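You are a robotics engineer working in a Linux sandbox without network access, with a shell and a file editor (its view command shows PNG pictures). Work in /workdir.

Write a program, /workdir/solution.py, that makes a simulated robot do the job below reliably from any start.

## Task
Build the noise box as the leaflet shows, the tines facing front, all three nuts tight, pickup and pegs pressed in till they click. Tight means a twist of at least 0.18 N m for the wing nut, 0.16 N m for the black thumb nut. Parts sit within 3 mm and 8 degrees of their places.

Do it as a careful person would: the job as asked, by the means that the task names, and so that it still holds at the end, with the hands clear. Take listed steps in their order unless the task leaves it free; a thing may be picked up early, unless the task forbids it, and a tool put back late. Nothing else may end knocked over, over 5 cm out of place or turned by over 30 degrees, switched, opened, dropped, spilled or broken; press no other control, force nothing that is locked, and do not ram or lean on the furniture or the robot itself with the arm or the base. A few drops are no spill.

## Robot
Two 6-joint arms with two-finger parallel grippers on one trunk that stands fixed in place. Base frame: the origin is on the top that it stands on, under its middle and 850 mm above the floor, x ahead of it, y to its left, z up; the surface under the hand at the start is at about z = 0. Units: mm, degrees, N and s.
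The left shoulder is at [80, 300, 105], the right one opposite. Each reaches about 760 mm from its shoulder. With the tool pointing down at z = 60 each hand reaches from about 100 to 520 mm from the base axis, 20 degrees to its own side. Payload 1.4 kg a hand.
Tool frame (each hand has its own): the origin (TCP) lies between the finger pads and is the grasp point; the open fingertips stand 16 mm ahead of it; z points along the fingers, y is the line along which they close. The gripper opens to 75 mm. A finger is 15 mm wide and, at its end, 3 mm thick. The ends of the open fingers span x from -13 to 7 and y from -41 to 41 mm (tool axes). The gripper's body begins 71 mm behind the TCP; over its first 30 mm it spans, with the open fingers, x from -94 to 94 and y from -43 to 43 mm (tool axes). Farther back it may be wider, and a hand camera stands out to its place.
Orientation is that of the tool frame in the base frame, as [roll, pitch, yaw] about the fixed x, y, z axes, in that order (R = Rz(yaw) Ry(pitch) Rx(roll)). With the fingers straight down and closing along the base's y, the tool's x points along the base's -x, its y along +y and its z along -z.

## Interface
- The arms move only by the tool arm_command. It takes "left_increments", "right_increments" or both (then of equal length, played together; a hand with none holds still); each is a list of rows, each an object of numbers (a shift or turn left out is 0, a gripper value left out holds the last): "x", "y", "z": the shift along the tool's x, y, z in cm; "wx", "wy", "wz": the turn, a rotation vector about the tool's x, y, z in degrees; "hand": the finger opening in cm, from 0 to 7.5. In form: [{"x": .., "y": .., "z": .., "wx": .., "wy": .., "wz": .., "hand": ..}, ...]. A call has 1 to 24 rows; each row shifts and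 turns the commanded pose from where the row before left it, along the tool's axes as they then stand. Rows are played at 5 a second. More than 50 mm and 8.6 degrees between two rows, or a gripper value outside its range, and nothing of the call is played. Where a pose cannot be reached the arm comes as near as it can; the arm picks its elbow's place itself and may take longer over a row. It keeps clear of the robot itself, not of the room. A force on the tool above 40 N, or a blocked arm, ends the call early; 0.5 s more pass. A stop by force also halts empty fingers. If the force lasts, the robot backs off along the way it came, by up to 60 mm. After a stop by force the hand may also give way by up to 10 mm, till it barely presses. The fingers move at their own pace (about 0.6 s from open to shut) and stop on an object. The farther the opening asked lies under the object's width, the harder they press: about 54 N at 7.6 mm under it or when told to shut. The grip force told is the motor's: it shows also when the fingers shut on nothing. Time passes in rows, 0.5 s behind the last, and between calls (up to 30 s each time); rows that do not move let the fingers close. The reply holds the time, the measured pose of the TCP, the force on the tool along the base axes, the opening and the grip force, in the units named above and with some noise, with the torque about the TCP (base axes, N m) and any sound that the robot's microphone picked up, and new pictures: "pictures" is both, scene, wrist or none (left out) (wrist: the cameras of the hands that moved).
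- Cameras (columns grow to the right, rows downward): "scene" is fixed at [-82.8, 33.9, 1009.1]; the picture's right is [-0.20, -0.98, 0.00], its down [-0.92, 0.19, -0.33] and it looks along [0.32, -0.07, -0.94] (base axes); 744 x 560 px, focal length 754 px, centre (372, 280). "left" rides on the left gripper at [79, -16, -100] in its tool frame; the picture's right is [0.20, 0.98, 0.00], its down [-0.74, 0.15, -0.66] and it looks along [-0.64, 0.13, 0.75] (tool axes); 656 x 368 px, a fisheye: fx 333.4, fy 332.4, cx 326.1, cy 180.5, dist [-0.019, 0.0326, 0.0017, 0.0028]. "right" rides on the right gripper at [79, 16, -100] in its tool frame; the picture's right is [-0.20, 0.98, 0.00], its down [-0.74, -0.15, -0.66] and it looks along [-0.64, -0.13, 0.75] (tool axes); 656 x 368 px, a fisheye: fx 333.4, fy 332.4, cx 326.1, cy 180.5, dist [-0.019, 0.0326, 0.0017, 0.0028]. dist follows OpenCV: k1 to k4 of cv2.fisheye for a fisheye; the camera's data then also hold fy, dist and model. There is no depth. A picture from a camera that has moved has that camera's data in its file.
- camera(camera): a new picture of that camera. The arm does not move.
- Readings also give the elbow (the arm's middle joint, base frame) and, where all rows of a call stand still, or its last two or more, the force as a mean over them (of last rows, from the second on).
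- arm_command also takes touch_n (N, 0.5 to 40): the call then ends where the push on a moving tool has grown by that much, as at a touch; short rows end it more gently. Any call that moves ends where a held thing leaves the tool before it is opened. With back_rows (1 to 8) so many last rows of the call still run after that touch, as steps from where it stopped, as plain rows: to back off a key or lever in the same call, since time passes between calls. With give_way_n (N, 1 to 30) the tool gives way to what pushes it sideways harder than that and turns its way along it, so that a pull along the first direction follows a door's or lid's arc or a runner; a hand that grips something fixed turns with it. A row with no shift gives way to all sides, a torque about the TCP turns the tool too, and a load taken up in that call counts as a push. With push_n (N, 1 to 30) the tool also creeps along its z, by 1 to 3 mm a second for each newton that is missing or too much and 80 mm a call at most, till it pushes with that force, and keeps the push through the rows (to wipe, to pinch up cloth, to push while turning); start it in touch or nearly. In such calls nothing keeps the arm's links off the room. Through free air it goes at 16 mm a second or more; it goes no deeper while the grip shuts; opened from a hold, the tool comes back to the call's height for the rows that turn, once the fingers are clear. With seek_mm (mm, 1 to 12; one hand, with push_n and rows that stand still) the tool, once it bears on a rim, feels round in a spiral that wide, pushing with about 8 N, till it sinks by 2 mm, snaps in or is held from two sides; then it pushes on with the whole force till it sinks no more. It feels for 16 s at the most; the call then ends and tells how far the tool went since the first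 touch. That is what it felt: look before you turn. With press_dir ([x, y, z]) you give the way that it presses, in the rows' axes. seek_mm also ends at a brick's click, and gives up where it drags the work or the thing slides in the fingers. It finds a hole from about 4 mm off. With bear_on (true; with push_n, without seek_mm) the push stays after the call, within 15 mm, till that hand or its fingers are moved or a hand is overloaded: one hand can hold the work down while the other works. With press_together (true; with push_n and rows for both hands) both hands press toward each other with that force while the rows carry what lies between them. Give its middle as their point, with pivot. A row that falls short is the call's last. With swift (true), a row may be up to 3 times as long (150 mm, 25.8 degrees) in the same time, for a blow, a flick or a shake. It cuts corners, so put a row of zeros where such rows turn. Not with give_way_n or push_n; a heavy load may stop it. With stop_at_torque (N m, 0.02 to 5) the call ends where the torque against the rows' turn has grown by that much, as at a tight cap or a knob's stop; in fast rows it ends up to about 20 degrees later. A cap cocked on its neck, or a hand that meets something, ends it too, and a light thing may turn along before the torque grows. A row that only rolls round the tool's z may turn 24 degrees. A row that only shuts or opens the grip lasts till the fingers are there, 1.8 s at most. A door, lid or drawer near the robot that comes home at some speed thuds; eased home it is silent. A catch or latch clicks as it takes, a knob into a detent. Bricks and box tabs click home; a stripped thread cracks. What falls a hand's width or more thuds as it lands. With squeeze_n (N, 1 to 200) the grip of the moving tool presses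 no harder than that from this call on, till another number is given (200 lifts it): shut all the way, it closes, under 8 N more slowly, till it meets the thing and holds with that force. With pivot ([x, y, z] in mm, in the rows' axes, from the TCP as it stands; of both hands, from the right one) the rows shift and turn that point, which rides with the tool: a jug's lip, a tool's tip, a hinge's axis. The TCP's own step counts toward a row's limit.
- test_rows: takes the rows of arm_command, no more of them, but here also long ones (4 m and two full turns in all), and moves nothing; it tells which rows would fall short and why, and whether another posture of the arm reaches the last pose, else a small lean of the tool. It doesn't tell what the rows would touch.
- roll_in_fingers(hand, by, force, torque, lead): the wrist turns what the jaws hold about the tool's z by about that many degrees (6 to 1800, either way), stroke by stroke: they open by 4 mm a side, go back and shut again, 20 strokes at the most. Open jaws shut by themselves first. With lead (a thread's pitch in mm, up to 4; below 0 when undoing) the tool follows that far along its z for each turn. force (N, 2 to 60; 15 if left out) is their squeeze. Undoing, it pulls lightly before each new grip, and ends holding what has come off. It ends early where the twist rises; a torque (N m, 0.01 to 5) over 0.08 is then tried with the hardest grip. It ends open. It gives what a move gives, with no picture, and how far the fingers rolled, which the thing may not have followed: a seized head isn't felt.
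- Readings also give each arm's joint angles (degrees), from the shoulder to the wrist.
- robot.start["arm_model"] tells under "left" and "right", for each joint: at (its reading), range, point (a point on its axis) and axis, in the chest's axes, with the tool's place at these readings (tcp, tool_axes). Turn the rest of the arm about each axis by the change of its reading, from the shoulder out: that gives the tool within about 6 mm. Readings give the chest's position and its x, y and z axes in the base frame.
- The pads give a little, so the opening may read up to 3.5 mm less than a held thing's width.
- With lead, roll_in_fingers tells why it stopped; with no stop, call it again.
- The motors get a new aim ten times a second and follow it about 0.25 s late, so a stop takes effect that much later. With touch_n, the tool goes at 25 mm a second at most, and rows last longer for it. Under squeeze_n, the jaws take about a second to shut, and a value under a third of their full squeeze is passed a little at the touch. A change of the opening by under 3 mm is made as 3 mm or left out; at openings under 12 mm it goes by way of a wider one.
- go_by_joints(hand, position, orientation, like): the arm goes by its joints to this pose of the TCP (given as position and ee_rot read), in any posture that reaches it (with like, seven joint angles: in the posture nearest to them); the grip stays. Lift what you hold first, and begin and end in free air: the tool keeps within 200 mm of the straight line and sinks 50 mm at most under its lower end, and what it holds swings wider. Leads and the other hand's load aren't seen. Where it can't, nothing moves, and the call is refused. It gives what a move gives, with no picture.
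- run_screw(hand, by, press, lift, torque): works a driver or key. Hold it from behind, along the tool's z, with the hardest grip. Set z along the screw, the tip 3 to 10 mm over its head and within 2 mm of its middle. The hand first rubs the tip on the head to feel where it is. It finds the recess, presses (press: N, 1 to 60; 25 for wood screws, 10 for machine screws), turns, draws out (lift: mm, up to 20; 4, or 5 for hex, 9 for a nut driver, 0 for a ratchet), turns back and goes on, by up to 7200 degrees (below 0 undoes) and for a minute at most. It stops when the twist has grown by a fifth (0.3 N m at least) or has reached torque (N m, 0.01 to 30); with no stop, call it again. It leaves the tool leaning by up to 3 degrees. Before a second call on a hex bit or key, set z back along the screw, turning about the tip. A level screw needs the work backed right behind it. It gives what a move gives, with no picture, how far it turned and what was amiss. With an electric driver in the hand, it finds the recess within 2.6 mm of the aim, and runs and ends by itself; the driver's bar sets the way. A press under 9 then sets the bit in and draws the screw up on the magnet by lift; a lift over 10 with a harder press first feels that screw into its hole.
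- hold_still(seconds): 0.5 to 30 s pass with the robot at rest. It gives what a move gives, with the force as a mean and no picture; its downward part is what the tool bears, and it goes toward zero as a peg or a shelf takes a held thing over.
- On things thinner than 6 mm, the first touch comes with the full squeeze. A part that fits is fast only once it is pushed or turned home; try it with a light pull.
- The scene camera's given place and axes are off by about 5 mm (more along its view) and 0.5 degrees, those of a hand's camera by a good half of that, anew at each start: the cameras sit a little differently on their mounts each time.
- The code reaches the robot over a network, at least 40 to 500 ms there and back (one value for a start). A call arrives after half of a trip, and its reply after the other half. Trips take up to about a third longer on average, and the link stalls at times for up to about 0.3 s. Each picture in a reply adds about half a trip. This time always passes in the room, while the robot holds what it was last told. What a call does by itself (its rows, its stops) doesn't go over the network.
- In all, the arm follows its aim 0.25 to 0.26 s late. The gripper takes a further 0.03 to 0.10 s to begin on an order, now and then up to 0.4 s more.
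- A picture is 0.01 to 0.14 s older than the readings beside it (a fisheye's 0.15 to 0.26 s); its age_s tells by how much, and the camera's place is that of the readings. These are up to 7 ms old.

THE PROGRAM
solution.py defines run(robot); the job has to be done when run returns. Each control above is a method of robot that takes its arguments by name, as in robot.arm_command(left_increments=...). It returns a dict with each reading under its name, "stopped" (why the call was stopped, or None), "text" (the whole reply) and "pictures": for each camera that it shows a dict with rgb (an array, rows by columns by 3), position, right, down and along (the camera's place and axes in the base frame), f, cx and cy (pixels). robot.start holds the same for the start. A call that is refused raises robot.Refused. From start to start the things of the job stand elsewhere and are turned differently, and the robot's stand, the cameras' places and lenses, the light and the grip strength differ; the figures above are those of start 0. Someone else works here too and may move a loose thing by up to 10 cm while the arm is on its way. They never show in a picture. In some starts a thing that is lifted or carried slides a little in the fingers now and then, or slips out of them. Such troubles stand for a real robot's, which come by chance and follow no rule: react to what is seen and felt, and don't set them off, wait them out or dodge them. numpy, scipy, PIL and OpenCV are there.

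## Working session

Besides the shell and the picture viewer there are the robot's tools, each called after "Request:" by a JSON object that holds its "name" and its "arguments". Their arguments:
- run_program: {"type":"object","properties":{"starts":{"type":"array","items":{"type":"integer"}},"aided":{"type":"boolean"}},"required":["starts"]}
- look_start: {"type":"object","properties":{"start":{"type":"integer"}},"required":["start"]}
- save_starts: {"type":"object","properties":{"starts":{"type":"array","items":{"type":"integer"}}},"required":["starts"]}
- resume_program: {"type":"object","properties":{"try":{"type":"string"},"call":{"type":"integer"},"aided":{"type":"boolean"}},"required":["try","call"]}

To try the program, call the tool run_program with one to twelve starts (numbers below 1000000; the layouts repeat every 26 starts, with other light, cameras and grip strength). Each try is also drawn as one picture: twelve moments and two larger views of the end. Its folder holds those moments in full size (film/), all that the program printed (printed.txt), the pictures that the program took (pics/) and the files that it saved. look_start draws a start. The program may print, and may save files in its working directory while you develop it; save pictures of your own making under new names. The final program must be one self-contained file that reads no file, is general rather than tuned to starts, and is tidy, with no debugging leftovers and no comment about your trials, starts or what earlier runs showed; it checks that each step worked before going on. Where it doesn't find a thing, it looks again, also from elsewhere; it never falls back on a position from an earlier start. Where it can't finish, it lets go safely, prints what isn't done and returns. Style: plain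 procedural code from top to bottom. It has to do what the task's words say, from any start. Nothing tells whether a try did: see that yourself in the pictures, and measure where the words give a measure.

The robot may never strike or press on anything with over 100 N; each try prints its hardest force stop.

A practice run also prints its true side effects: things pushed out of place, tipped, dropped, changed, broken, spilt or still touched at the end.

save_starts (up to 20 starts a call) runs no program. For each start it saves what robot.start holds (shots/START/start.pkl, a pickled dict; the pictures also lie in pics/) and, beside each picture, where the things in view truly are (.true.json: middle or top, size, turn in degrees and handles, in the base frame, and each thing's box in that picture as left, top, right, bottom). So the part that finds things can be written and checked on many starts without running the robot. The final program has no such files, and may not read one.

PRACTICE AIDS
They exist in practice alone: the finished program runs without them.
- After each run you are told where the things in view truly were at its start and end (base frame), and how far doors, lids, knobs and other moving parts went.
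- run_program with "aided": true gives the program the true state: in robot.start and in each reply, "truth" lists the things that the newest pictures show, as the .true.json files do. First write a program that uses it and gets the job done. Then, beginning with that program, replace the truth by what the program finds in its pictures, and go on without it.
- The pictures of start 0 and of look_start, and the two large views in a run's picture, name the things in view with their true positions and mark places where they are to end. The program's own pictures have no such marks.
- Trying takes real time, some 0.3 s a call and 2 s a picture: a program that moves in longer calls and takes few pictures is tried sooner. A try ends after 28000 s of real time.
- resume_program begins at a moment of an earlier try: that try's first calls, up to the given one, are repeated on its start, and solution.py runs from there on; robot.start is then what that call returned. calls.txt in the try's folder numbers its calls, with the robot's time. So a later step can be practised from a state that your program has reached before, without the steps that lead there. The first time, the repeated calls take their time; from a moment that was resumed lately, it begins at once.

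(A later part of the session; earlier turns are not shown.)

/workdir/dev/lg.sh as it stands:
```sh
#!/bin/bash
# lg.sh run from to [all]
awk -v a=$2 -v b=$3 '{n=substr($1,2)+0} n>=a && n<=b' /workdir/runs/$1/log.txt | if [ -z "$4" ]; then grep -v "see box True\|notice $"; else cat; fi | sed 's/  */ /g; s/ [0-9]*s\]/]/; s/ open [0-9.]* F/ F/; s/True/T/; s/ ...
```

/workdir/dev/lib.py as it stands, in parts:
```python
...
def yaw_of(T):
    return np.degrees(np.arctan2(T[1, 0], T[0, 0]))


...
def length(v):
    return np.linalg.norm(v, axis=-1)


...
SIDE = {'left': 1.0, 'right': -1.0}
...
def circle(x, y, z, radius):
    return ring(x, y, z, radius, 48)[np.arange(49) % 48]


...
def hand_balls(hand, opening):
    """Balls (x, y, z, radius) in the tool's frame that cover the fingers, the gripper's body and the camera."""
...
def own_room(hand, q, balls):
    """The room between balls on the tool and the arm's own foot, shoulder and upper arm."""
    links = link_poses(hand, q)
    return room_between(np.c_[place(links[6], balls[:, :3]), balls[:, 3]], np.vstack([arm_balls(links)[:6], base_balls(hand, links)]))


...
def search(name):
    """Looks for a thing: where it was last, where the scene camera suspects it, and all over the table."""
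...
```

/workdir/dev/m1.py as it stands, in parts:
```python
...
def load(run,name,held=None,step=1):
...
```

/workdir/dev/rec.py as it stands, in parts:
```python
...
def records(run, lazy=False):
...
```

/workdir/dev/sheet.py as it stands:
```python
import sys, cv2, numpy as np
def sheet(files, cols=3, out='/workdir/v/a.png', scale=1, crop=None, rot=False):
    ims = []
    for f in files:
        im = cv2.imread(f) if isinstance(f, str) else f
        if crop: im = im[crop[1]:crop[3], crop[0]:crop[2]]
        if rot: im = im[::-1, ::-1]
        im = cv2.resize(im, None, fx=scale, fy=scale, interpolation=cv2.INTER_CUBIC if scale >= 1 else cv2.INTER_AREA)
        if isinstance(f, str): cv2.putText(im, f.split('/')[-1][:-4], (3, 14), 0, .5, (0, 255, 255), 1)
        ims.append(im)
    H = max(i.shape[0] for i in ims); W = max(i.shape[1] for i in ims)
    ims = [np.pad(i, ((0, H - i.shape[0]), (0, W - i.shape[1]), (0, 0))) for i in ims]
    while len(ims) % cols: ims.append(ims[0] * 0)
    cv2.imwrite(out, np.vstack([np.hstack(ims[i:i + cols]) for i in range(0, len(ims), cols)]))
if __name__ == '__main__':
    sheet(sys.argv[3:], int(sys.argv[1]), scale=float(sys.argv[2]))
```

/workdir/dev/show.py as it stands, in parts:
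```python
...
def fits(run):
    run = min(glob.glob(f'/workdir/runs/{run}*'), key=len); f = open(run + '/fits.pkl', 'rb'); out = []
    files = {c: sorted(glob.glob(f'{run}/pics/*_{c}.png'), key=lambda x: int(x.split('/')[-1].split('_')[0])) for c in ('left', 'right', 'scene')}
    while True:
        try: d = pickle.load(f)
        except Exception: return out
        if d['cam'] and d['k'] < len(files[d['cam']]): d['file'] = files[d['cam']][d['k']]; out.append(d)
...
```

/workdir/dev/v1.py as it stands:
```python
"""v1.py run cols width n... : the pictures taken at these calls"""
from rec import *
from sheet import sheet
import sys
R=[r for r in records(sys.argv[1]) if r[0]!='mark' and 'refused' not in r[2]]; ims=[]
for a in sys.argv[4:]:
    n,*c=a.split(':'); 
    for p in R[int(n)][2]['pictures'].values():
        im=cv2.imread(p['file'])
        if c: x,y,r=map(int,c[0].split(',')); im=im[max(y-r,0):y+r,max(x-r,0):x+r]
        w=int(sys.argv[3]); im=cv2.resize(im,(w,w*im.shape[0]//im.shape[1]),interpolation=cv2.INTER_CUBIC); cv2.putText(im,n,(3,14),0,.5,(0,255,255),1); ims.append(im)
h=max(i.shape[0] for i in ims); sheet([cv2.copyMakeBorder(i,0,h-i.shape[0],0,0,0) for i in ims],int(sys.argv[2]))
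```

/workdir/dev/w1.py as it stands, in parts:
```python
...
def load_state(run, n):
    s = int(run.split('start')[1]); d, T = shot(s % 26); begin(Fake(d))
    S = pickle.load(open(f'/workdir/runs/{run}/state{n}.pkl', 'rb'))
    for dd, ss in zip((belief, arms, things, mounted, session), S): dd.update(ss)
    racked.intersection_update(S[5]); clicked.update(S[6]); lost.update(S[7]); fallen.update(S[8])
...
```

```bash
cd /workdir; python3 -c "
import cv2, glob
fs = sorted(glob.glob('runs/027_start54/pics/*.png')); print(fs)
a = cv2.imread('shots/2/pics/000_scene.png'); b = cv2.imread('runs/027_start54/film.png')[600:, :640]
cv2.imwrite('v/a.png', cv2.resize(b, None, fx=2, fy=2, interpolation=cv2.INTER_CUBIC))
"; cat shots/2/pics/000_scene.true.json | python3 -c "
import json,sys
for t in json.load(sys.stdin)['things']: print(t['name'], t['centre'], t.get('size'), t['yaw'])"
```

```text
['runs/027_start54/pics/000_left.png', 'runs/027_start54/pics/000_right.png', 'runs/027_start54/pics/000_scene.png', 'runs/027_start54/pics/012_left.png', 'runs/027_start54/pics/014_left.png', 'runs/027_start54/pics/015_left.png', 'runs/027_start54/pics/018_left.png', 'runs/027_start54/pics/021_left.png', 'runs/027_start54/pics/023_left.png', 'runs/027_start54/pics/029_right.png', 'runs/027_start54/pics/031_right.png', 'runs/027_start54/pics/032_right.png', 'runs/027_start54/pics/035_right.png', 'runs/027_start54/pics/038_right.png', 'runs/027_start54/pics/041_right.png']
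noise box body [276.0, -30.0, 55.0] [260.0, 160.0, 110.0] -92.0
walnut bridge [493.0, -288.0, 5.0] [88.0, 20.0, 10.0] -92.0
tine comb [438.0, 61.0, 5.0] [88.0, 66.0, 9.0] -71.0
long black sleeve [131.0, -81.0, 15.0] [15.0, 14.0, 30.0] -124.0
large bell [164.0, -256.0, 12.0] [56.0, 56.0, 24.0] -113.0
short white sleeve [242.0, -254.0, 11.0] [15.0, 14.0, 22.0] -117.0
small bell [376.0, -276.0, 10.0] [44.0, 44.0, 20.0] -91.0
wing nut [438.0, -41.0, 9.0] [32.0, 13.0, 17.0] -2.0
wing nut [403.0, -97.0, 9.0] [32.0, 13.0, 17.0] 10.0
orange pickup [429.0, -164.0, 11.0] [34.0, 34.0, 21.0] -85.0
black thumb nut [459.0, -103.0, 5.0] [24.0, 23.0, 10.0] -100.0
short spring peg [359.0, 209.0, 36.0] [17.0, 17.0, 60.0] -95.0
long spring peg [407.0, 249.0, 50.0] [17.0, 17.0, 88.0] -95.0
red tone peg [319.0, 257.0, 35.0] [15.0, 15.0, 58.0] -95.0
yellow tone peg [403.0, 205.0, 43.0] [15.0, 15.0, 74.0] -95.0
green tone peg [315.0, 213.0, 51.0] [15.0, 15.0, 90.0] -95.0
```

View /workdir/v/a.png

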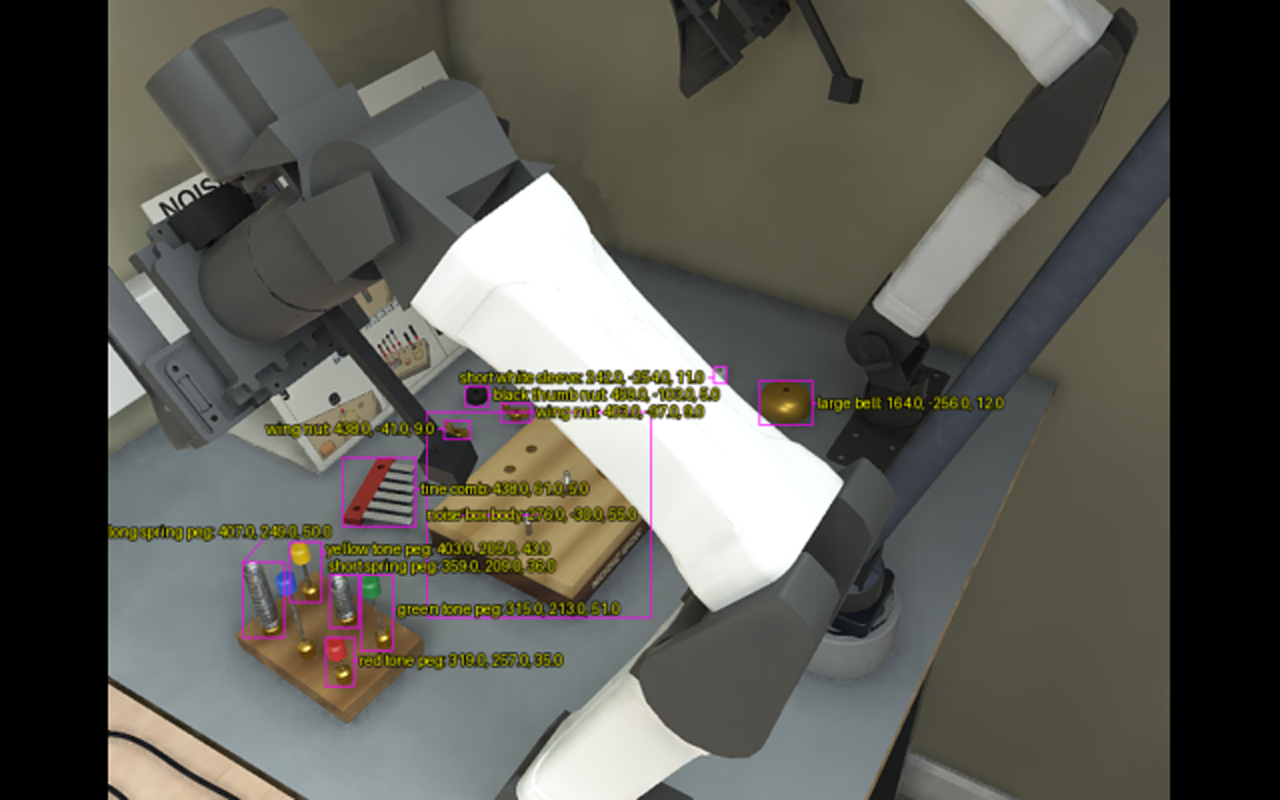

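```bash
cd /workdir/dev; cat show.py | head -50; cat > w2.py <<'E'
from w1 import *
load_state('027_start54', 32)
F = []
with open('/workdir/runs/027_start54/fits.pkl', 'rb') as f:
    while True:
        try: F.append(pickle.load(f))
        except EOFError: break
for f in F:
    if f['name'] == 'leaflet': T = f['C'] @ f['pose']; print(f['n'], f['cam'], f['k'], T[:3, 3].round(), round(yaw_of(T)), round(f['share'], 2), round(f['merit'], 2), len(f['pixels']))
import glob
ims = []
for n, p in ((18, '023_left'), (29, '038_right')):
    im = cv2.imread(f'/workdir/runs/027_start54/pics/{p}.png')
    for f in F:
        if f['name'] == 'leaflet' and f['n'] == n:
            for u in f['pixels']: cv2.circle(im, tuple(int(x) for x in u), 1, (0, 0, 255), -1)
    ims.append(im)
a = cv2.imread('/workdir/runs/027_start54/pics/000_scene.png')
cv2.imwrite('/workdir/v/a.png', np.hstack([np.vstack(ims), cv2.resize(a, (978, 736))]))
E
python3 w2.py
```

```text
"""show.py run cols size  n[:name] ...  -> crops of the fits made after call n"""
import sys, pickle, glob, cv2, numpy as np
from sheet import sheet
def fits(run):
    run = min(glob.glob(f'/workdir/runs/{run}*'), key=len); f = open(run + '/fits.pkl', 'rb'); out = []
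    files = {c: sorted(glob.glob(f'{run}/pics/*_{c}.png'), key=lambda x: int(x.split('/')[-1].split('_')[0])) for c in ('left', 'right', 'scene')}
    while True:
        try: d = pickle.load(f)
        except Exception: return out
        if d['cam'] and d['k'] < len(files[d['cam']]): d['file'] = files[d['cam']][d['k']]; out.append(d)
def tile(ds, size, dots=True, margin=14, gamma=.75, whole=False):
    im = cv2.imread(ds[0]['file']); im = (255 * (im / 255.) ** gamma).astype(np.uint8); uv = ds[-1]['pixels']
    if whole or not len(uv): k = size / im.shape[1]; o = np.zeros(2); out = (size, int(im.shape[0] * k))
    else: c = (uv.min(0) + uv.max(0)) / 2; r = int(np.ptp(uv, axis=0).max() / 2 + margin); o = np.round(c - r); k = size / (2 * r); out = (size, size)
    im = cv2.warpAffine(im, np.array([[k, 0, (0.5 - o[0]) * k - .5], [0, k, (0.5 - o[1]) * k - .5]]), out, flags=cv2.INTER_CUBIC)
    for d in ds if dots else []:
        for u, r in zip(d['pixels'], d['found'] if d['found'] is not None else np.zeros(len(d['pixels']))):
            cv2.circle(im, tuple(np.round(((u - o + .5) * k - .5) * 8).astype(int).tolist()), 8, (0, 255, 0) if r else (0, 0, 255), -1, cv2.LINE_AA, 3)
    cv2.putText(im, f"{ds[-1]['n']} {ds[-1]['name']} {ds[-1]['share']:.2f}", (3, 14), 0, .45, (0, 255, 255), 1); return im
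if __name__ == '__main__':
    F = fits(sys.argv[1]); ims = []
    for a in sys.argv[4:]:
        whole, dots = 'w' in a, 'r' not in a; n = int(a.strip('wrq')); ds = [d for d in F if d['n'] == n and (d['quiet'] == ('q' in a))]
        if ds: ims.append(tile(ds, int(sys.argv[3]), dots, whole=whole))
        else: print('no fit at', n)
    sheet(ims, int(sys.argv[2]))
14 left 4 [ 535. -142.    1.] -90 0.84 1.21 194
18 left 6 [ 534. -150.   -1.] -90 0.77 1.36 162
27 right 4 [ 522. -146.   -0.] -91 1.0 1.58 79
29 right 5 [ 517. -147.    1.] -91 0.96 1.43 137
31 right 6 [ 519. -146.    1.] -91 0.98 1.38 160
```

View /workdir/v/a.png

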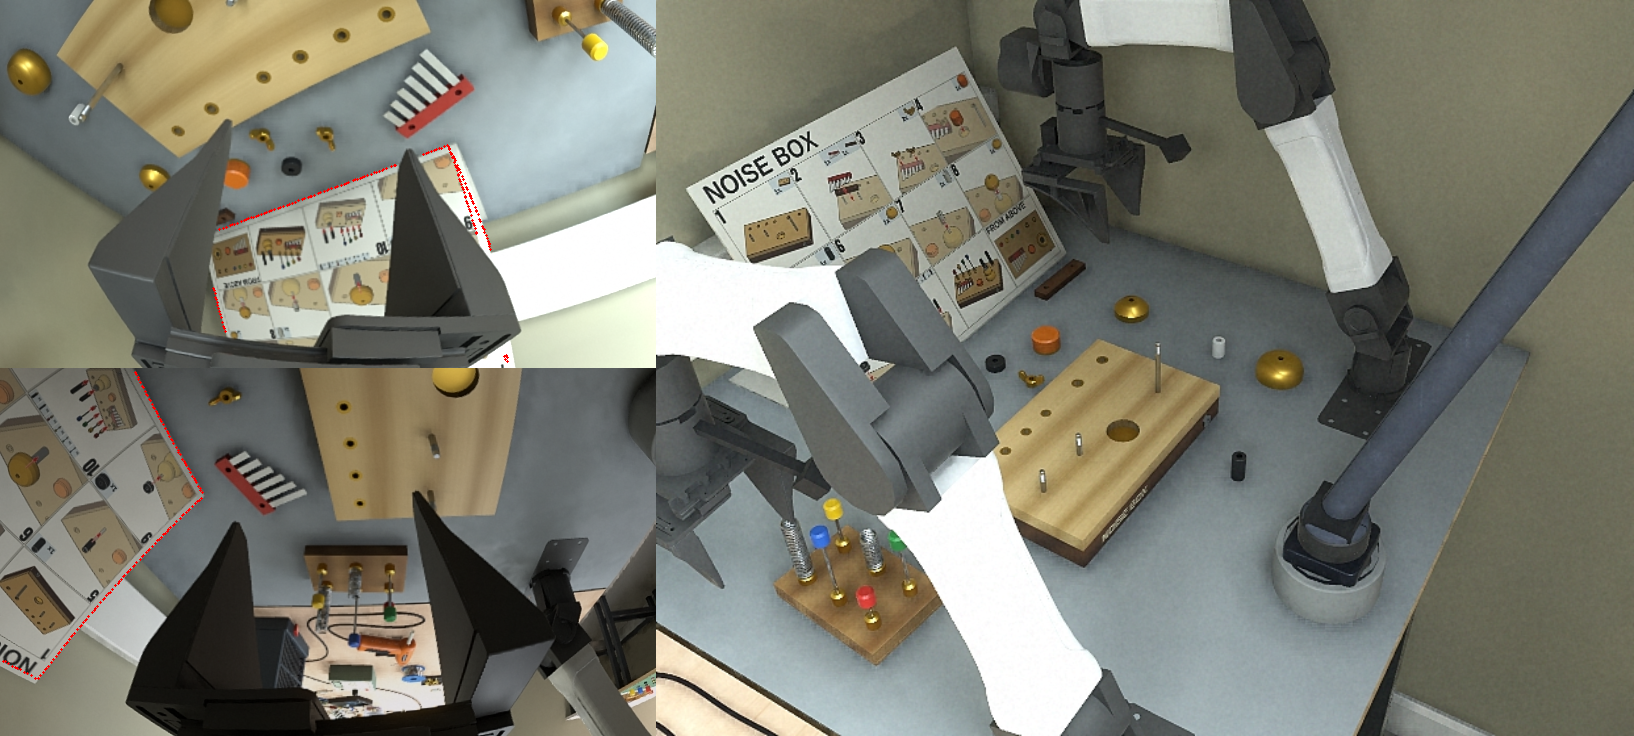

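```bash
cd /workdir; grep -n "PLAN\|TROUBLE\|STOP" runs/027_start73/log.txt | tail -12; bash dev/lg.sh 027_start73 440 470 | head -40; sed -n 488,496p runs/027_start73/calls.txt | cut -c1-200
```

```text
261:[370 954s] STOP stopped in row 14 (right hand): the torque grew by the amount asked; the commanded pose is
266:[381 977s] STOP stopped in row 3 (right hand): the torque grew by the amount asked; the commanded pose is 
271:[390 988s] PLAN pickup ('right', 'tilt 8')
306:[424 1049s] PLAN black sleeve ('right', 'tilt 8')
343:[452 1100s] PLAN large bell ('right', 'tilt -40')
361:[480 1153s] TROUBLE the fingers do not get round the large bell
363:[485 1165s] PLAN large bell ('right', 'tilt -16')
381:[523 1219s] TROUBLE the fingers do not get round the large bell
383:[527 1228s] PLAN large bell ('right', 'tilt -40')
401:[554 1281s] TROUBLE the fingers do not get round the large bell
403:[559 1292s] PLAN large bell ('right', 'tilt -16')
412:[566 1306s] TROUBLE the way to the large bell is blocked
[440] travel right T [176.2 -133.7 153.3]
[441] load T 0.93/1.48 68 [0 0 0 0 0.1 0] rel [-0.5 -1.5 79.3 -0.4 0 -1.0] F [-0.5 -0.2 0.5]
[442] settle T 1 [0.1 0.2 -0.9 0.5 -0.4 1.0]
[443] load T 0.96/1.51 69 [0 0 0 0 0 0] rel [-0.5 0.5 74.4 -0.3 -1.8 -0.9] F [-0.5 0 -0.1]
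[444] settle T 1 [0.1 0.2 -0.2 0.7 -0.4 0.3]
[445] load T 0.95/1.47 71 [-0.1 0 0 0 0.1 0] rel [-0.4 0.1 70.9 -0.2 -0.7 -0.3] F [-0.4 0.2 -0.6]
[446] dip 13.9 T
[447] load T 0.96/1.46 71 [0 0 0 0 0 0] rel [0 0.1 57.1 0.6 3.4 -0.2] F [-2.1 -1.1 -0.7]
[448] glide T [0 0.9 -2.9 -0.1 0.1 0.3]
[449] load T 0.76/0.87 39 [-0.1 0 0 0 0 0] rel [-0.4 0.2 0.2 -0.1 -0.2 -0.1] F [-0.8 0.1 1.5]
[452] mounted black sleeve T 0.81/1.11 57 z 0 yaw 150
[452] STATE 452 before large bell
[452] PLAN large bell ('right', 'tilt -40')
[455] travel right T [181.2 -326.4 72.4]
[456] see large bell T 0.98/1.97 111 [0 0 0.1 -0.1 0 0]
[458] see large bell T 0.99/1.91 138 [-0.1 0.4 1.1 -0.1 -0.1 0]
[458] settle T 0 [0.6 0.3 -0.8 0.2 -0.2 -0.1]
[459] glide T [2.5 0 -2.5 0.1 -0.7 -0.2]
[460] see large bell T 0.99/1.81 158 [0 0.4 0.8 -0.1 -0.1 0]
[466] settle False 6 [1.9 -0.3 -3.7 0.2 -0.3 0.4]
[467] see large bell T 1.00/1.83 160 [0 0.2 0.9 -0.1 -0.2 0]
488 1173.3 s camera
489 1176.5 s arm_command
490 1176.7 s camera
491 1179.5 s arm_command
492 1179.7 s camera
493 1181.2 s arm_command
494 1183.0 s arm_command
495 1183.9 s go_by_joints
496 1185.0 s arm_command
```

```bash
cd /workdir; bash dev/lg.sh 027_start16 1150 1215 | cut -c1-140 | head -60
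```

```text
[1156] settle False 8 [2.2 -2.8 7.3 -1.0 -1.9 0.3]
[1157] load T 0.89/1.34 76 [0.1 0.1 0 0.1 -0.1 0] rel [-3.5 -2.0 8.2 -1.2 1.0 -0.3] F [2.6 -3.2 3.7]
[1165] settle False 8 [-0.3 -0.7 0 0.7 -0.4 -3.9]
[1166] load T 0.74/1.12 70 [0.2 0.2 0 0.2 -0.2 0] rel [-0.6 0.3 16.3 -0.1 -1.5 3.8] F [-0.5 0.6 -0.4]
[1167] dip 14.3 T
[1168] load T 0.81/1.25 70 [-0.1 -0.1 0 -0.2 0.1 0] rel [-1.7 0.2 7.3 -0.6 -0.3 3.9] F [-3.4 3.2 3.7]
[1169] bear 12 T [-0.4 -1.8 -8.5 0.6 0 -1.4] F [0.6 -2.9 4.9]
[1170] load T 0.82/1.26 70 [0 0 0 -0.1 0 0] rel [-1.6 0 8.3 -0.3 -0.5 1.5] F [0.6 -2.9 4.9]
[1171] bear 20 T [0.7 -1.5 -8.0 0.8 0 -1.2] F [-1.2 0.5 1.0]
[1172] load T 0.81/1.26 70 [0 0 0 -0.1 0 0] rel [-1.5 0 8.1 -0.4 -0.7 1.1] F [-1.2 0.5 1.0]
[1173] bear 26 T [0.8 -0.7 -8.1 0.7 -0.1 -0.9] F [1.0 -1.7 3.4]
[1174] load T 0.84/1.29 73 [0 0 0 0 0 0] rel [-1.5 -0.1 8.1 -0.4 -0.6 1.0] F [1.0 -1.7 3.4]
[1175] STOP stopped in row 10 (left hand): the arm was blocked; the commanded pose is now the measured
[1176] bear 32 False [1.0 -1.5 -8.2 0.7 -0.2 -1.0] F [-1.1 2.0 -1.4]
[1177] load T 0.78/1.23 68 [0 0 0 0 0 0] rel [-1.7 -0.2 8.2 -0.4 -0.6 0.9] F [-1.1 2.0 -1.4]
[1178] STOP stopped in row 9 (left hand): the arm was blocked; the commanded pose is now the measured 
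[1179] bear 37 False [0.8 -1.5 -8.1 0.5 -0.3 -0.9] F [-2.1 2.4 -1.4]
[1180] load T 0.82/1.26 71 [0 0 0 -0.1 0 0] rel [-1.7 -0.2 8.2 -0.5 -0.4 0.9] F [-2.1 2.4 -1.4]
[1180] TROUBLE the long spring does not click
[1183] glide T [-0.9 1.5 -5.9 0.7 0.5 0]
[1184] load T 0.78/1.32 74 [0 0 0.1 0.1 -0.1 0] rel [1.7 0.9 29.1 -0.1 -1.6 0.9] F [-0.3 1.3 -0.6]
[1184] turn 345
[1185] travel left T [345.5 -78.6 116.5]
[1186] load T 0.69/1.25 66 [0 0 0 0 0 0] rel [-2.9 3.3 28.4 0.5 -0.1 1.2] F [0.4 -0.4 0.5]
[1191] settle T 5 [0.2 -0.2 0.6 -1.0 -2.1 -2.4]
[1192] load T 0.75/1.19 71 [0.3 0.3 0 0.3 -0.3 0] rel [0.9 -0.1 18.1 -1.3 -0.3 2.3] F [-0.3 -0.1 -0.5]
[1200] settle False 8 [-12.0 15.8 -9.8 2.6 0.7 -0.6]
[1201] load T 0.72/1.26 68 [0.2 0.1 0 0 -0.2 0] rel [14.3 14.9 25.7 1.6 -3.1 0.7] F [-0.6 1.8 -1.0]
[1209] settle False 8 [-14.8 19.5 -5.9 3.0 0.8 0]
[1210] load T 0.65/1.15 62 [0.2 0.3 0 0.3 -0.3 0] rel [16.5 17.2 20.4 1.8 -3.3 0] F [0.3 -0.3 -1.5]
```

```bash
cd /workdir; bash dev/lg.sh 027_start16 1120 1156 | cut -c1-140 | tail -22;  bash dev/lg.sh 027_start17 1122 1146 | cut -c1-140 | tail -16; cd dev; python3 v1.py 027_start16 2 656 1157 1166 1174 1201
```

```text
[1120] settle T 4 [0.4 0.7 3.0 -0.1 -1.7 -2.2]
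[1121] load T 0.75/1.13 71 [0 0 0 0 0 0] rel [1.3 -1.3 16.1 -1.2 -0.4 2.1] F [0.2 -0.2 0.2]
[1129] settle False 8 [-3.9 2.5 -4.7 0.6 -0.6 2.8]
[1130] load T 0.74/1.26 70 [0.1 0.1 0.1 0 0 0] rel [3.9 2.1 21.2 -0.5 -1.1 -2.9] F [-2.2 2.8 -1.7]
[1138] settle False 8 [-5.9 7.5 6.0 0.4 -1.5 -1.4]
[1139] load T 0.73/1.15 69 [0 0 0.1 -0.2 0.2 0] rel [8.7 1.7 9.5 -1.6 -0.2 1.3] F [0.7 -1.8 -0.9]
[1147] settle False 8 [1.6 -2.3 2.4 -1.3 -2.1 0.8]
[1148] load T 0.68/1.08 64 [0.2 0.4 0.1 0.3 -0.2 0] rel [-2.6 -1.7 13.6 -1.1 1.1 -1.0] F [-1.4 1.4 -1.6]
[1156] settle False 8 [2.2 -2.8 7.3 -1.0 -1.9 0.3]
[1128] load T 0.73/1.33 76 [-0.2 0.1 0.1 0 0.2 0] rel [-428.5 -96.0 -1.4 -0.5 0.3 52.2] F [-0.7 -0.9 -0.7]
[1128] turn 30
[1130] travel left T [244.2 -133.2 116.2]
[1131] load T 0.58/1.07 61 [-0.1 0 0 0 0.1 0] SLID 0.72/1.20 73 [0.9 1.0 -1.6 -0.1 -0.3 0] rel [-2.4 -0.5 24.6 -0.8 -0.2 -0.9] F [-1.2 1.3 -
[1134] settle T 3 [-0.2 -0.3 1.7 -0.3 -1.1 -1.0]
[1135] load T 0.73/1.19 74 [0.1 0.1 0 0 -0.1 0] rel [1.3 0.7 17.2 -0.7 -0.6 0.9] F [0.3 -0.3 -1.3]
[1137] settle T 2 [-0.2 -0.1 0.9 -0.2 -1.0 0.2]
[1138] load T 0.78/1.18 80 [0.1 0 0 0 -0.1 0] rel [0.7 0.2 15.0 -0.8 -0.3 -0.2] F [0.6 -0.6 -0.6]
[1139] dip 13.0 T
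[1140] load T 0.86/1.28 83 [0 -0.1 0 -0.1 0 0] rel [0 0.3 8.4 -1.0 0.5 -0.1] F [-1.9 3.3 4.8]
[1141] bear 12 T [0.9 0.3 -9.3 1.0 -0.5 0.2] F [0.8 -2.2 4.9]
[1142] load T 0.80/1.19 82 [0 -0.1 0 -0.1 0 0] rel [-0.1 0 9.3 -0.8 -0.7 -0.1] F [0.8 -2.2 4.9]
[1143] bear 20 T [-0.1 0 -9.3 1.0 -0.4 0.1] F [1.5 -3.2 5.8]
[1144] load T 0.78/1.18 80 [0 0 0 0 0 0] rel [-0.1 0 9.3 -0.7 -0.8 -0.2] F [1.5 -3.2 5.8]
[1145] bear 26 T [0.2 0 -9.2 0.9 -0.4 0.2] F [0.1 1.4 2.3]
[1146] load T 0.80/1.20 82 [0 0 0 -0.1 0 0] rel [-0.1 -0.1 9.2 -0.7 -0.7 -0.1] F [0.1 1.4 2.3]
```

View /workdir/v/a.png

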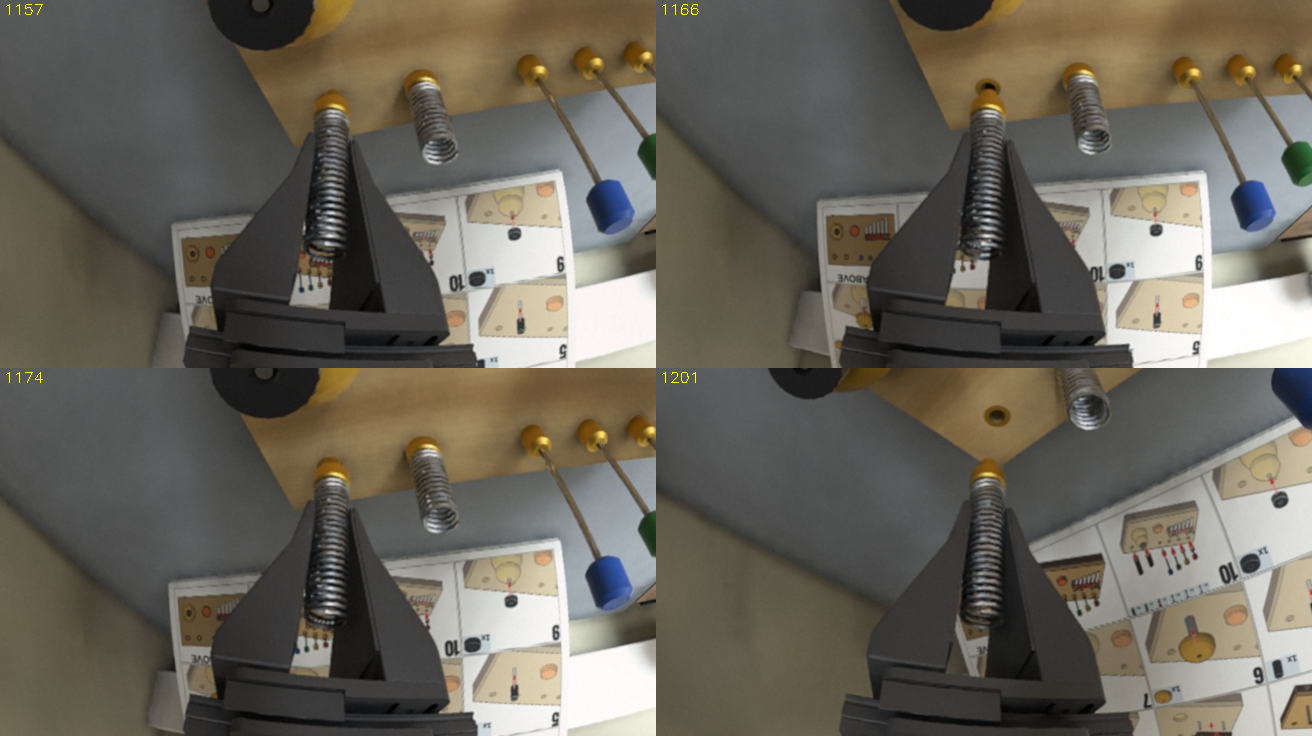

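```bash
cd /workdir/dev; cat rec.py; cat > w3.py <<'E'
from tru import *
import glob, re
rows = []; presses = []
for run in sorted(glob.glob('/workdir/runs/02[67]_*')):
    recs = []
    with open(run + '/rec.pkl', 'rb') as f:
        while True:
            try: recs.append(pickle.load(f))
            except Exception: break
    hand = name = None; last = None
    for l in open(run + '/log.txt'):
        n = int(l.split()[0][1:])
        m = re.search(r'travel (\w+)', l)
        if m: hand = m.group(1)
        m = re.search(r"STATE \d+ before (.*)", l)
        if m: name = m.group(1)
        def q_at(n):
            for k in range(n, 0, -1):
                r = recs[k] if k < len(recs) else None
                r = r and next((x for x in (r if isinstance(r, tuple) else r.values()) if isinstance(x, dict) and hand + '_joint angles' in x), None)
                if r: return np.array(r[hand + '_joint angles'])[[0, 1, 3, 4, 5, 6]], np.array(r[hand + '_position'])
        m = re.search(r'settle (\w+) (\d+) \[(.*)\]', l)
        if m and int(m.group(2)): q, p = q_at(n); rows.append((q[2], m.group(1) == 'True', int(m.group(2)), length(np.array(m.group(3).split(), float)[:3])))
        m = re.search(r'bear (\d+) (\w+)', l)
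        if m: q, p = q_at(n); last = [run[-7:], name, hand[0], int(m.group(1)), round(q[2]), round(length(p[:2] - (60, 300 * SIDE[hand]))), m.group(2)]; presses.append(last + [n])
        if 'SOUND' in l and ('click' in l or 'snap' in l): presses.append(['click', n])
    
rows = np.array(rows)
for lo in range(10, 160, 10):
    k = (rows[:, 0] >= lo) & (rows[:, 0] < lo + 10)
    if k.any(): print(lo, k.sum(), 'ok %.2f calls %.1f err %.1f max %.1f' % (rows[k, 1].mean(), rows[k, 2].mean(), np.median(rows[k, 3]), rows[k, 3].max()))
res = {}
for a, b in zip(presses, presses[1:]):
    if a[0] == 'click' and b[0] != 'click' and abs(a[1] - b[-1]) < 2: res.setdefault(b[1], []).append((b[5], b[4], b[3]))
for k, v in res.items(): print(k, ' '.join('%d/%d:%d' % x for x in sorted(v)))
E
python3 w3.py
```

```text
import pickle, glob, cv2, numpy as np, time
class Rec:
    """records every call; notes added with .mark()"""
    def __init__(s, robot):
        s.robot = robot; s.start = robot.start; s.Refused = robot.Refused; s.f = open('rec.pkl', 'wb'); s.n = 0; s.put('start', {}, robot.start)
    def put(s, name, kw, r):
        d = {k: v for k, v in r.items() if k != 'pictures'}
        d['pictures'] = {c: {k: v for k, v in p.items() if k != 'rgb'} for c, p in (r.get('pictures') or {}).items()}
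        pickle.dump((name, kw, d), s.f); s.f.flush()
    def mark(s, tag, **kw): pickle.dump(('mark', dict(kw, tag=tag), {'pictures': {}}), s.f); s.f.flush()
    def __getattr__(s, name):
        def call(**kw):
            try: r = getattr(s.robot, name)(**kw)
            except s.Refused as e:
                print('REFUSED', name, e); pickle.dump((name, kw, {'refused': str(e), 'pictures': {}}), s.f); s.f.flush(); raise
            s.n += 1; s.put(name, kw, r)
            if (r.get('stopped') and 'torque grew' not in r['stopped']) or 'out of reach' in r.get('text', ''): print('  !! call', s.n, name, r.get('stopped'), [l for l in r['text'].split('\n') if 'reach' in l][:1])
            return r
        return call
def records(run, lazy=False):
    run = min(glob.glob(f'/workdir/runs/{run}*'), key=len); out = []; f = open(run + '/rec.pkl', 'rb')
    files = {c: sorted(glob.glob(f'{run}/pics/*_{c}.png'), key=lambda x: int(x.split('/')[-1].split('_')[0])) for c in ('left', 'right', 'scene')}
    while True:
        try: name, kw, d = pickle.load(f)
        except Exception: break
        for c, p in d['pictures'].items(): p['file'] = files[c].pop(0) if files[c] else None
        out.append((name, kw, d))
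    return out
def full(d):
    d = dict(d); d['pictures'] = {c: dict(p, rgb=cv2.imread(p['file'])[:, :, ::-1].copy()) for c, p in d['pictures'].items()}
    return d
class End(BaseException): pass
class Replay:
    class Refused(Exception): pass
    def __init__(s, run):
        s.R = [r for r in records(run) if r[0] != 'mark']; s.start = full(s.R[0][2]); s.n = 0
    def mark(s, *a, **k): pass
    def __getattr__(s, name):
        def call(**kw):
            s.n += 1
            if s.n >= len(s.R) or s.R[s.n][0] != name: raise End(f'{s.n} wanted {name}')
            if 'refused' in s.R[s.n][2]: raise s.Refused(s.R[s.n][2]['refused'])
            return full(s.R[s.n][2])
        return call
10 15 ok 0.00 calls 8.0 err 25.2 max 29.8
20 19 ok 0.32 calls 6.5 err 5.5 max 17.6
30 29 ok 0.45 calls 5.7 err 1.9 max 10.5
40 81 ok 0.80 calls 3.8 err 1.0 max 6.2
50 50 ok 0.84 calls 3.5 err 1.1 max 6.9
60 147 ok 0.98 calls 2.0 err 0.7 max 2.5
70 143 ok 0.97 calls 2.1 err 0.8 max 7.8
80 107 ok 0.98 calls 1.9 err 0.9 max 3.0
90 286 ok 0.99 calls 1.9 err 0.7 max 3.1
100 310 ok 1.00 calls 1.9 err 0.7 max 3.4
110 176 ok 1.00 calls 1.6 err 0.6 max 2.4
120 129 ok 0.95 calls 2.0 err 0.6 max 7.6
130 58 ok 1.00 calls 1.5 err 0.5 max 1.7
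140 39 ok 0.92 calls 2.5 err 0.7 max 8.3
pickup 271/109:20 273/108:20 276/115:20 284/120:20 285/110:20 286/110:20 286/112:20 287/111:20 289/109:20 298/108:20 314/101:20 341/96:20 360/105:20 361/93:20 362/93:20 362/95:20
red peg 274/113:20 300/121:12 318/105:12 318/115:20 319/115:12 326/116:12 328/115:12 342/110:12 343/94:12 344/97:12 345/110:12 361/95:12 366/102:12
yellow peg 306/94:12 331/89:12 343/89:12 344/86:12 346/80:12 353/79:20 354/84:12 364/79:12 364/84:12 368/83:12 371/77:12 375/78:12 388/70:12
green peg 335/90:12 353/81:12 365/78:12 365/78:20 374/76:12 376/76:12 378/75:12 381/75:12 383/78:12 387/72:12 388/80:12 395/70:12 406/88:12
blue peg 363/82:12 375/78:12 385/76:12 385/78:12 398/74:12 400/73:20 401/74:12 403/70:20 403/72:12 404/71:12 407/73:12 423/65:12
short spring 276/124:12 419/69:20 428/64:20 432/60:12 435/62:20 438/54:12 445/69:20 451/52:20 451/56:20 451/65:20 455/51:12 478/55:12
long spring 463/56:20 466/51:26 467/53:12 469/54:12 473/50:12 474/50:12 480/55:20 487/47:20 488/49:12 495/44:20 517/46:20
```

```bash
cd /workdir/dev; cat > w4.py <<'E'
import glob, re, sys
out = {}
for run in sorted(glob.glob('/workdir/runs/' + sys.argv[1] + '*')):
    name = None; seq = []; want = None
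    for l in list(open(run + '/log.txt')) + ['[0 0s] STATE 0 before end']:
        m = re.search(r"STATE \d+ before (.*)", l)
        if m:
            if seq: out.setdefault(name, []).append(run.split('start')[1] + ':' + ''.join(seq))
            name = m.group(1); seq = []
        m = re.search(r'dip (\d)', l)
        if m: want = 'd'
        m = re.search(r'bear (\d+)', l)
        if m: want = 'p'
        if 'SOUND' in l and ('click' in l or 'snap' in l): seq.append('!')
        m = re.search(r'rel \[(\S+) (\S+) (\S+)', l)
        if m and want: seq.append(' %s%.1f' % (want, float(m.group(3)))); want = None
for k, v in out.items():
    if any(s in k for s in sys.argv[2:]): print(k, ' | '.join(v))
E
python3 w4.py 027 peg spring pickup
```

```text
pickup 16: d1.2 p1.6! p0.3 | 17: d1.9 p1.5! p0.3 | 56: d1.4 p1.6! p0.4 | 6: d1.4 p1.8! p0.4 | 63: d1.4 p1.2! p-0.0 | 65: d2.2 p2.1! p0.8 | 67: d1.0 p0.9! p-0.4 | 72: d1.9 p1.7! p0.6 | 73: d1.2 p1.3! p0.1 | 76: d1.4 p1.2! p-0.0
red peg 16: d5.3! p-0.3 | 17: d7.3! p0.0 | 56: d7.7 p1.0! p-2.6 | 6: d5.6 p3.7! p-0.1 | 63: d7.4! p0.1 | 65: d11.4 d5.4! p-0.4 | 67: d5.7! p0.1 | 72: d6.4! p0.8 | 76: d6.6! p-1.1
yellow peg 16: d5.2! p-0.5 | 17: d7.3! p0.1 | 56: d4.7! p-0.7 | 6: d5.5! p0.4 | 63: d6.8! p-0.5 | 65: d5.7! p0.3 | 67: d7.6! p-0.4 | 72: d5.5! p0.0 | 76: d6.6! p-0.6
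green peg 16: d7.3! p-0.3 | 17: d6.7! p-0.5 | 56: d6.7! p-0.8 | 6: d5.2 p3.4! p-0.3 | 63: d6.3! p-0.5 | 65: d8.0! p0.6 | 67: d7.0! p-1.0 | 72: d7.4! p0.1 | 76: d7.5! p-0.9
blue peg 16: d6.9! p-0.8 | 17: d6.5! p-0.9 | 56: d4.6! p-0.7 | 6: d5.1! p-0.4 | 63: d7.2! p-0.5 | 65: d6.0! p0.5 | 72: d7.0! p-0.3 | 76: d6.5! p-0.8
short spring 16: d6.6 p2.9! p-0.7 | 17: d6.9 p2.7! p-1.2 | 56: d6.9 p2.8! p-0.7 | 6: d6.9! p0.1 | 63: d6.7 p2.8! p-1.0 | 65: d8.6 p4.2 p4.0! p-0.1 | 72: d7.3! p-0.6 | 76: d6.3! p-0.5
long spring 16: d8.6 d7.9 d7.5 d7.3 p8.3 p8.1 p8.1 p8.2 p8.2 d5.5 | 17: d8.4 p9.3 p9.3 p9.2 p9.4 p9.3 d8.3 p9.1 p9.2 p9.1 p9.4 p9.4 d9.8 p10.6 d10.0 p11.0 d6.6 p3.4! p-0.9 | 56: d8.1 p5.2 p4.4! p0.7 | 6: d7.0! p0.0 | 63: d6.8! p-0.4 | 65: d8.7 p5.8 p5.2! p1.1 | 72: d10.2 p11.0 d10.1 p4.1 p3.6! p-0.7 | 76: d9.3 d6.7! p-0.6
```

```bash
cd /workdir/dev; cat > w5.py <<'E'
from w1 import *
from rec import records
import re
for run in sorted(glob.glob('/workdir/runs/02[67]_*')):
    run = run.split('/')[-1]; L = open(f'/workdir/runs/{run}/log.txt').read().split('\n'); R = None
    for i, l in enumerate(L):
        m = re.search(r"\[(\d+) .*PLAN (.*) \('right', '(.*)'", l)
        if not m: continue
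        g = next((x for x in L[i:i + 14] if 'glide' in x), None)
        if not g: continue
        R = R or [r for r in records(run) if 'refused' not in r[2]]; n = int(g.split()[0][1:]); d = R[n][2]
        q = np.array(d['right_joint angles'])[[0, 1, 3, 4, 5, 6]]; p = np.array(d['right_position']); r = length(p[:2] - (60, -300))
        if r < 150: print(run[4:], n, m.group(2), m.group(3), 'r %.0f' % r, p.round(), q.round(), 'own %.0f' % own_room('right', q, hand_balls('right', d['right_opening'])), g.split('glide')[1], '|', ' '.join(x.split('settle')[1] for x in L[i:i+16] if 'settle' in x and int(x.split()[0][1:]) > n)[:70])
R = [r for r in records('027_start73') if 'refused' not in r[2]]
for n in (459, 460, 461, 463, 466, 473, 480, 492, 493, 494, 496, 498, 509):
    d = R[n][2]
    if 'right_position' in d: q = np.array(d['right_joint angles'])[[0, 1, 3, 4, 5, 6]]; print(n, q, d['right_position'], d['right_wrist_force'], 'own %.0f' % own_room('right', q, hand_balls('right', 75)))
E
python3 w5.py; python3 v1.py 027_start73 2 500 460 492; ls ../runs/027_start73/film | head -20
```

```text
start11 435 black sleeve tilt 8 r 147 [ 187. -226.   33.] [ 25. -23. 143.  55.  95.  41.] own 41  True [0.0 0.5 0.5 -0.1 -0.3 0.2] |  True 3 [-0.6 -0.2 -0.3 0.5 -0.3 -0.3]
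start11 464 large bell tilt 0 r 99 [ 158. -315.   20.] [-19. -26. 149.  59.  91.  27.] own 10  True [0.9 -0.4 0.1 0.1 -0.6 -0.1] |  True 2 [-0.3 0.1 -0.4 -0.0 -0.8 0.2]
start16 525 large bell tilt 0 r 130 [ 159. -216.   20.] [ 29. -22. 146.  54.  89.  30.] own 27  True [-0.8 -0.7 0.5 0.1 -0.1 0.2] |  True 1 [-0.1 0.1 0.1 0.4 -0.6 0.2]
start17 479 black sleeve tilt -24 r 105 [ 144. -236.   47.] [  6.   1. 136.  72.  78.  26.] own 22  True [1.4 -0.6 1.4 0.0 -0.4 0.0] |  True 1 [-0.7 -0.1 -0.6 -0.1 0.7 0.2]
start17 479 black sleeve tilt -24 r 105 [ 144. -236.   47.] [  6.   1. 136.  72.  78.  26.] own 22  True [1.4 -0.6 1.4 0.0 -0.4 0.0] |  True 1 [-0.7 -0.1 -0.6 -0.1 0.7 0.2]  True 1 [-0.6 -0.4 0.4 -0.0 0.5 
start17 658 black sleeve tilt -16 r 90 [ 126. -239.   45.] [ 17.  -8. 139.  70.  82.  22.] own 10  True [1.1 0.8 0.6 0.1 -0.3 0.0] |  True 1 [0.4 0.3 -0.7 0.2 -0.1 -0.0]
start25 458 large bell tilt -16 r 88 [ 148. -297.   18.] [-20. -14. 147.  61.  84.  23.] own 10  True [1.0 0.6 0.2 -0.0 -0.3 0.3] |  True 3 [0.1 0.2 -0.3 0.2 -0.4 -0.2]
start25 491 white sleeve tilt -8 r 103 [ 134. -228.   25.] [ 28. -20. 146.  60.  87.  26.] own 16  True [2.0 2.5 2.0 0.6 -0.7 0.2] |  True 1 [-0.4 -0.1 0.7 -0.1 0.0 0.1]  True 3 [-0.3 0.1 -0.7 -0.3 0.5 0
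start6 509 large bell tilt 8 r 105 [ 165. -308.   19.] [-18. -21. 147.  58.  88.  25.] own 13  True [0.6 -0.2 -0.1 -0.3 -0.6 0.1] |  True 2 [0.2 -0.2 0.3 -0.4 -0.9 -0.3]
start6 509 large bell tilt -8 r 105 [ 165. -308.   19.] [-18. -21. 147.  58.  88.  25.] own 13  True [0.6 -0.2 -0.1 -0.3 -0.6 0.1] |  True 2 [0.2 -0.2 0.3 -0.4 -0.9 -0.3]
start9 483 large bell tilt 8 r 131 [ 191. -303.   22.] [ -9. -30. 149.  53.  94.  37.] own 18  True [-0.9 -0.9 0.1 -0.3 -0.1 -0.1] |  True 2 [-0.7 0.2 -0.5 -0.0 -0.4 -0.0]
start16 507 large bell tilt 0 r 130 [ 159. -215.   20.] [ 29. -22. 146.  54.  89.  30.] own 27  True [-1.0 -1.3 -0.4 -0.2 -0.3 -0.0] |  True 2 [-0.6 -0.3 -0.8 0.6 -0.6 -0.1]
start17 502 black sleeve tilt -24 r 105 [ 144. -236.   45.] [  6.   2. 136.  72.  78.  26.] own 22  True [1.2 -0.1 1.0 -0.1 -0.4 -0.2] |  True 1 [0.2 -0.1 -0.4 -0.1 -0.0 -0.2]
start17 502 black sleeve tilt -24 r 105 [ 144. -236.   45.] [  6.   2. 136.  72.  78.  26.] own 22  True [1.2 -0.1 1.0 -0.1 -0.4 -0.2] |  True 1 [0.2 -0.1 -0.4 -0.1 -0.0 -0.2]
start17 708 black sleeve tilt -24 r 101 [ 137. -235.   44.] [  7.   0. 137.  71.  78.  27.] own 16  True [1.1 0.3 2.1 0.2 -0.5 0.2] |  True 3 [-0.5 0.1 0.4 -0.1 0.2 0.0]
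start56 443 black sleeve tilt 0 r 112 [ 143. -225.   33.] [ 26. -28. 147.  60.  87.  30.] own 12  True [0.5 -0.4 0.6 0.1 -0.4 0.0] |  True 1 [0.3 -0.2 -0.5 0.2 -0.5 -0.2]
start6 473 large bell tilt -8 r 105 [ 164. -309.   19.] [-18. -21. 147.  58.  88.  25.] own 12  True [1.3 -0.1 0.4 0.0 -0.4 -0.4] |  True 4 [0.9 -0.1 -0.5 -0.4 -0.8 0.1]  True 2 [0.5 0.1 -0.3 -0.1 -0.7 
start63 500 black sleeve tilt 8 r 148 [ 188. -226.   32.] [ 26. -22. 143.  54.  93.  27.] own 28  True [0.1 -0.5 -0.1 0.0 -0.5 -0.0] |  True 1 [-0.0 0.0 -0.0 0.5 -0.9 -0.0]
start63 528 large bell tilt 0 r 99 [ 157. -316.   20.] [-19. -26. 149.  59.  91.  27.] own 9  True [1.2 0.7 0.3 0.1 -0.4 -0.2] |  True 2 [0.2 -0.6 0.2 -0.5 -0.9 -0.0]
start67 544 large bell tilt 8 r 147 [ 206. -285.   21.] [  1. -23. 146.  50.  93.  27.] own 23  True [-0.4 -0.6 0.5 -0.1 -0.3 -0.0] |  True 1 [-0.3 -0.4 -0.5 0.0 -0.5 -0.0]
start72 546 large bell tilt -16 r 113 [ 166. -262.   22.] [  2.  -3. 139.  62.  83.  18.] own 21  True [-0.2 0.5 1.2 0.4 -0.4 0.1] | 
start73 459 large bell tilt -40 r 112 [ 170. -321.   16.] [  4.  20. 128.  70.  97.  -9.] own 11  True [2.5 0.0 -2.5 0.1 -0.7 -0.2] |  False 6 [1.9 -0.3 -3.7 0.2 -0.3 0.4]  False 6 [1.4 0.1 -5.4 0.4 -1.0 
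start73 491 large bell tilt -16 r 111 [ 170. -318.   19.] [ 14. -12. 144.  59.  98. -29.] own 3  True [-0.6 -0.2 -1.6 0.4 -0.3 0.2] |  False 11 [-5.1 -0.6 -1.8 -0.0 0.6 -0.4]  False 12 [-6.0 -5.5 -1.8 -1.
start73 533 large bell tilt -40 r 112 [ 170. -321.   16.] [  4.  20. 128.  70.  97.  -9.] own 11  True [2.5 -0.1 -3.0 0.1 -0.8 -0.0] |  False 6 [2.0 0.4 -5.7 0.5 -1.2 0.4]  False 6 [1.8 0.9 -6.7 0.6 -1.8 0
start73 566 large bell tilt -16 r 112 [ 171. -319.   23.] [ 14. -12. 144.  60.  98. -30.] own 4  False [-1.3 0.6 -6.1 0.3 -0.2 0.1] | 
459 [  3.8  19.8 128.4  69.8  97.3  -8.6] [170.3, -320.6, 15.9] [-0.7, -0.5, 0.8] own 11
461 [  3.6  20.  128.3  69.9  97.3  -8.6] [170.4, -320.8, 16.0] [1.3, 0.8, 2.4] own 12
463 [  3.7  20.3 128.   70.2  97.3  -8.2] [170.7, -320.2, 16.6] [0.0, 0.0, 1.3] own 12
466 [  3.3  19.7 128.5  69.5  97.1  -8.4] [170.7, -320.7, 15.0] [-0.9, -0.1, 3.0] own 11
473 [  3.6  20.3 127.9  70.2  97.4  -8.4] [170.9, -320.7, 16.6] [1.9, 0.8, 2.7] own 13
480 [  3.6  21.2 127.2  71.2  97.4  -8.1] [171.3, -320.7, 18.2] [1.1, 1.6, 3.7] own 15
493 [ 14.  -11.8 144.3  59.1  97.9 -29.5] [170.0, -318.3, 18.9] [0.0, 0.2, -0.6] own 3
494 [ 14.  -11.7 144.3  58.1  97.8 -30.2] [174.1, -317.4, 17.4] [0.1, -1.6, -1.5] own 5
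496 [ 14.  -11.8 144.3  58.1  97.9 -30.2] [174.1, -317.6, 17.7] [0.4, -0.6, 0.0] own 6
498 [ 14.2 -11.8 144.3  58.1  97.9 -30.1] [174.3, -317.3, 17.6] [-0.5, -0.5, -0.8] own 5
509 [ 14.2 -12.6 144.1  58.1  96.3 -30.2] [174.9, -312.4, 17.9] [-0.4, -0.5, -0.3] own 5
00_0s.png
01_44s.png
02_82s.png
03_146s.png
04_213s.png
05_304s.png
06_425s.png
07_604s.png
08_791s.png
09_980s.png
10_1148s.png
11_1315s.png
```

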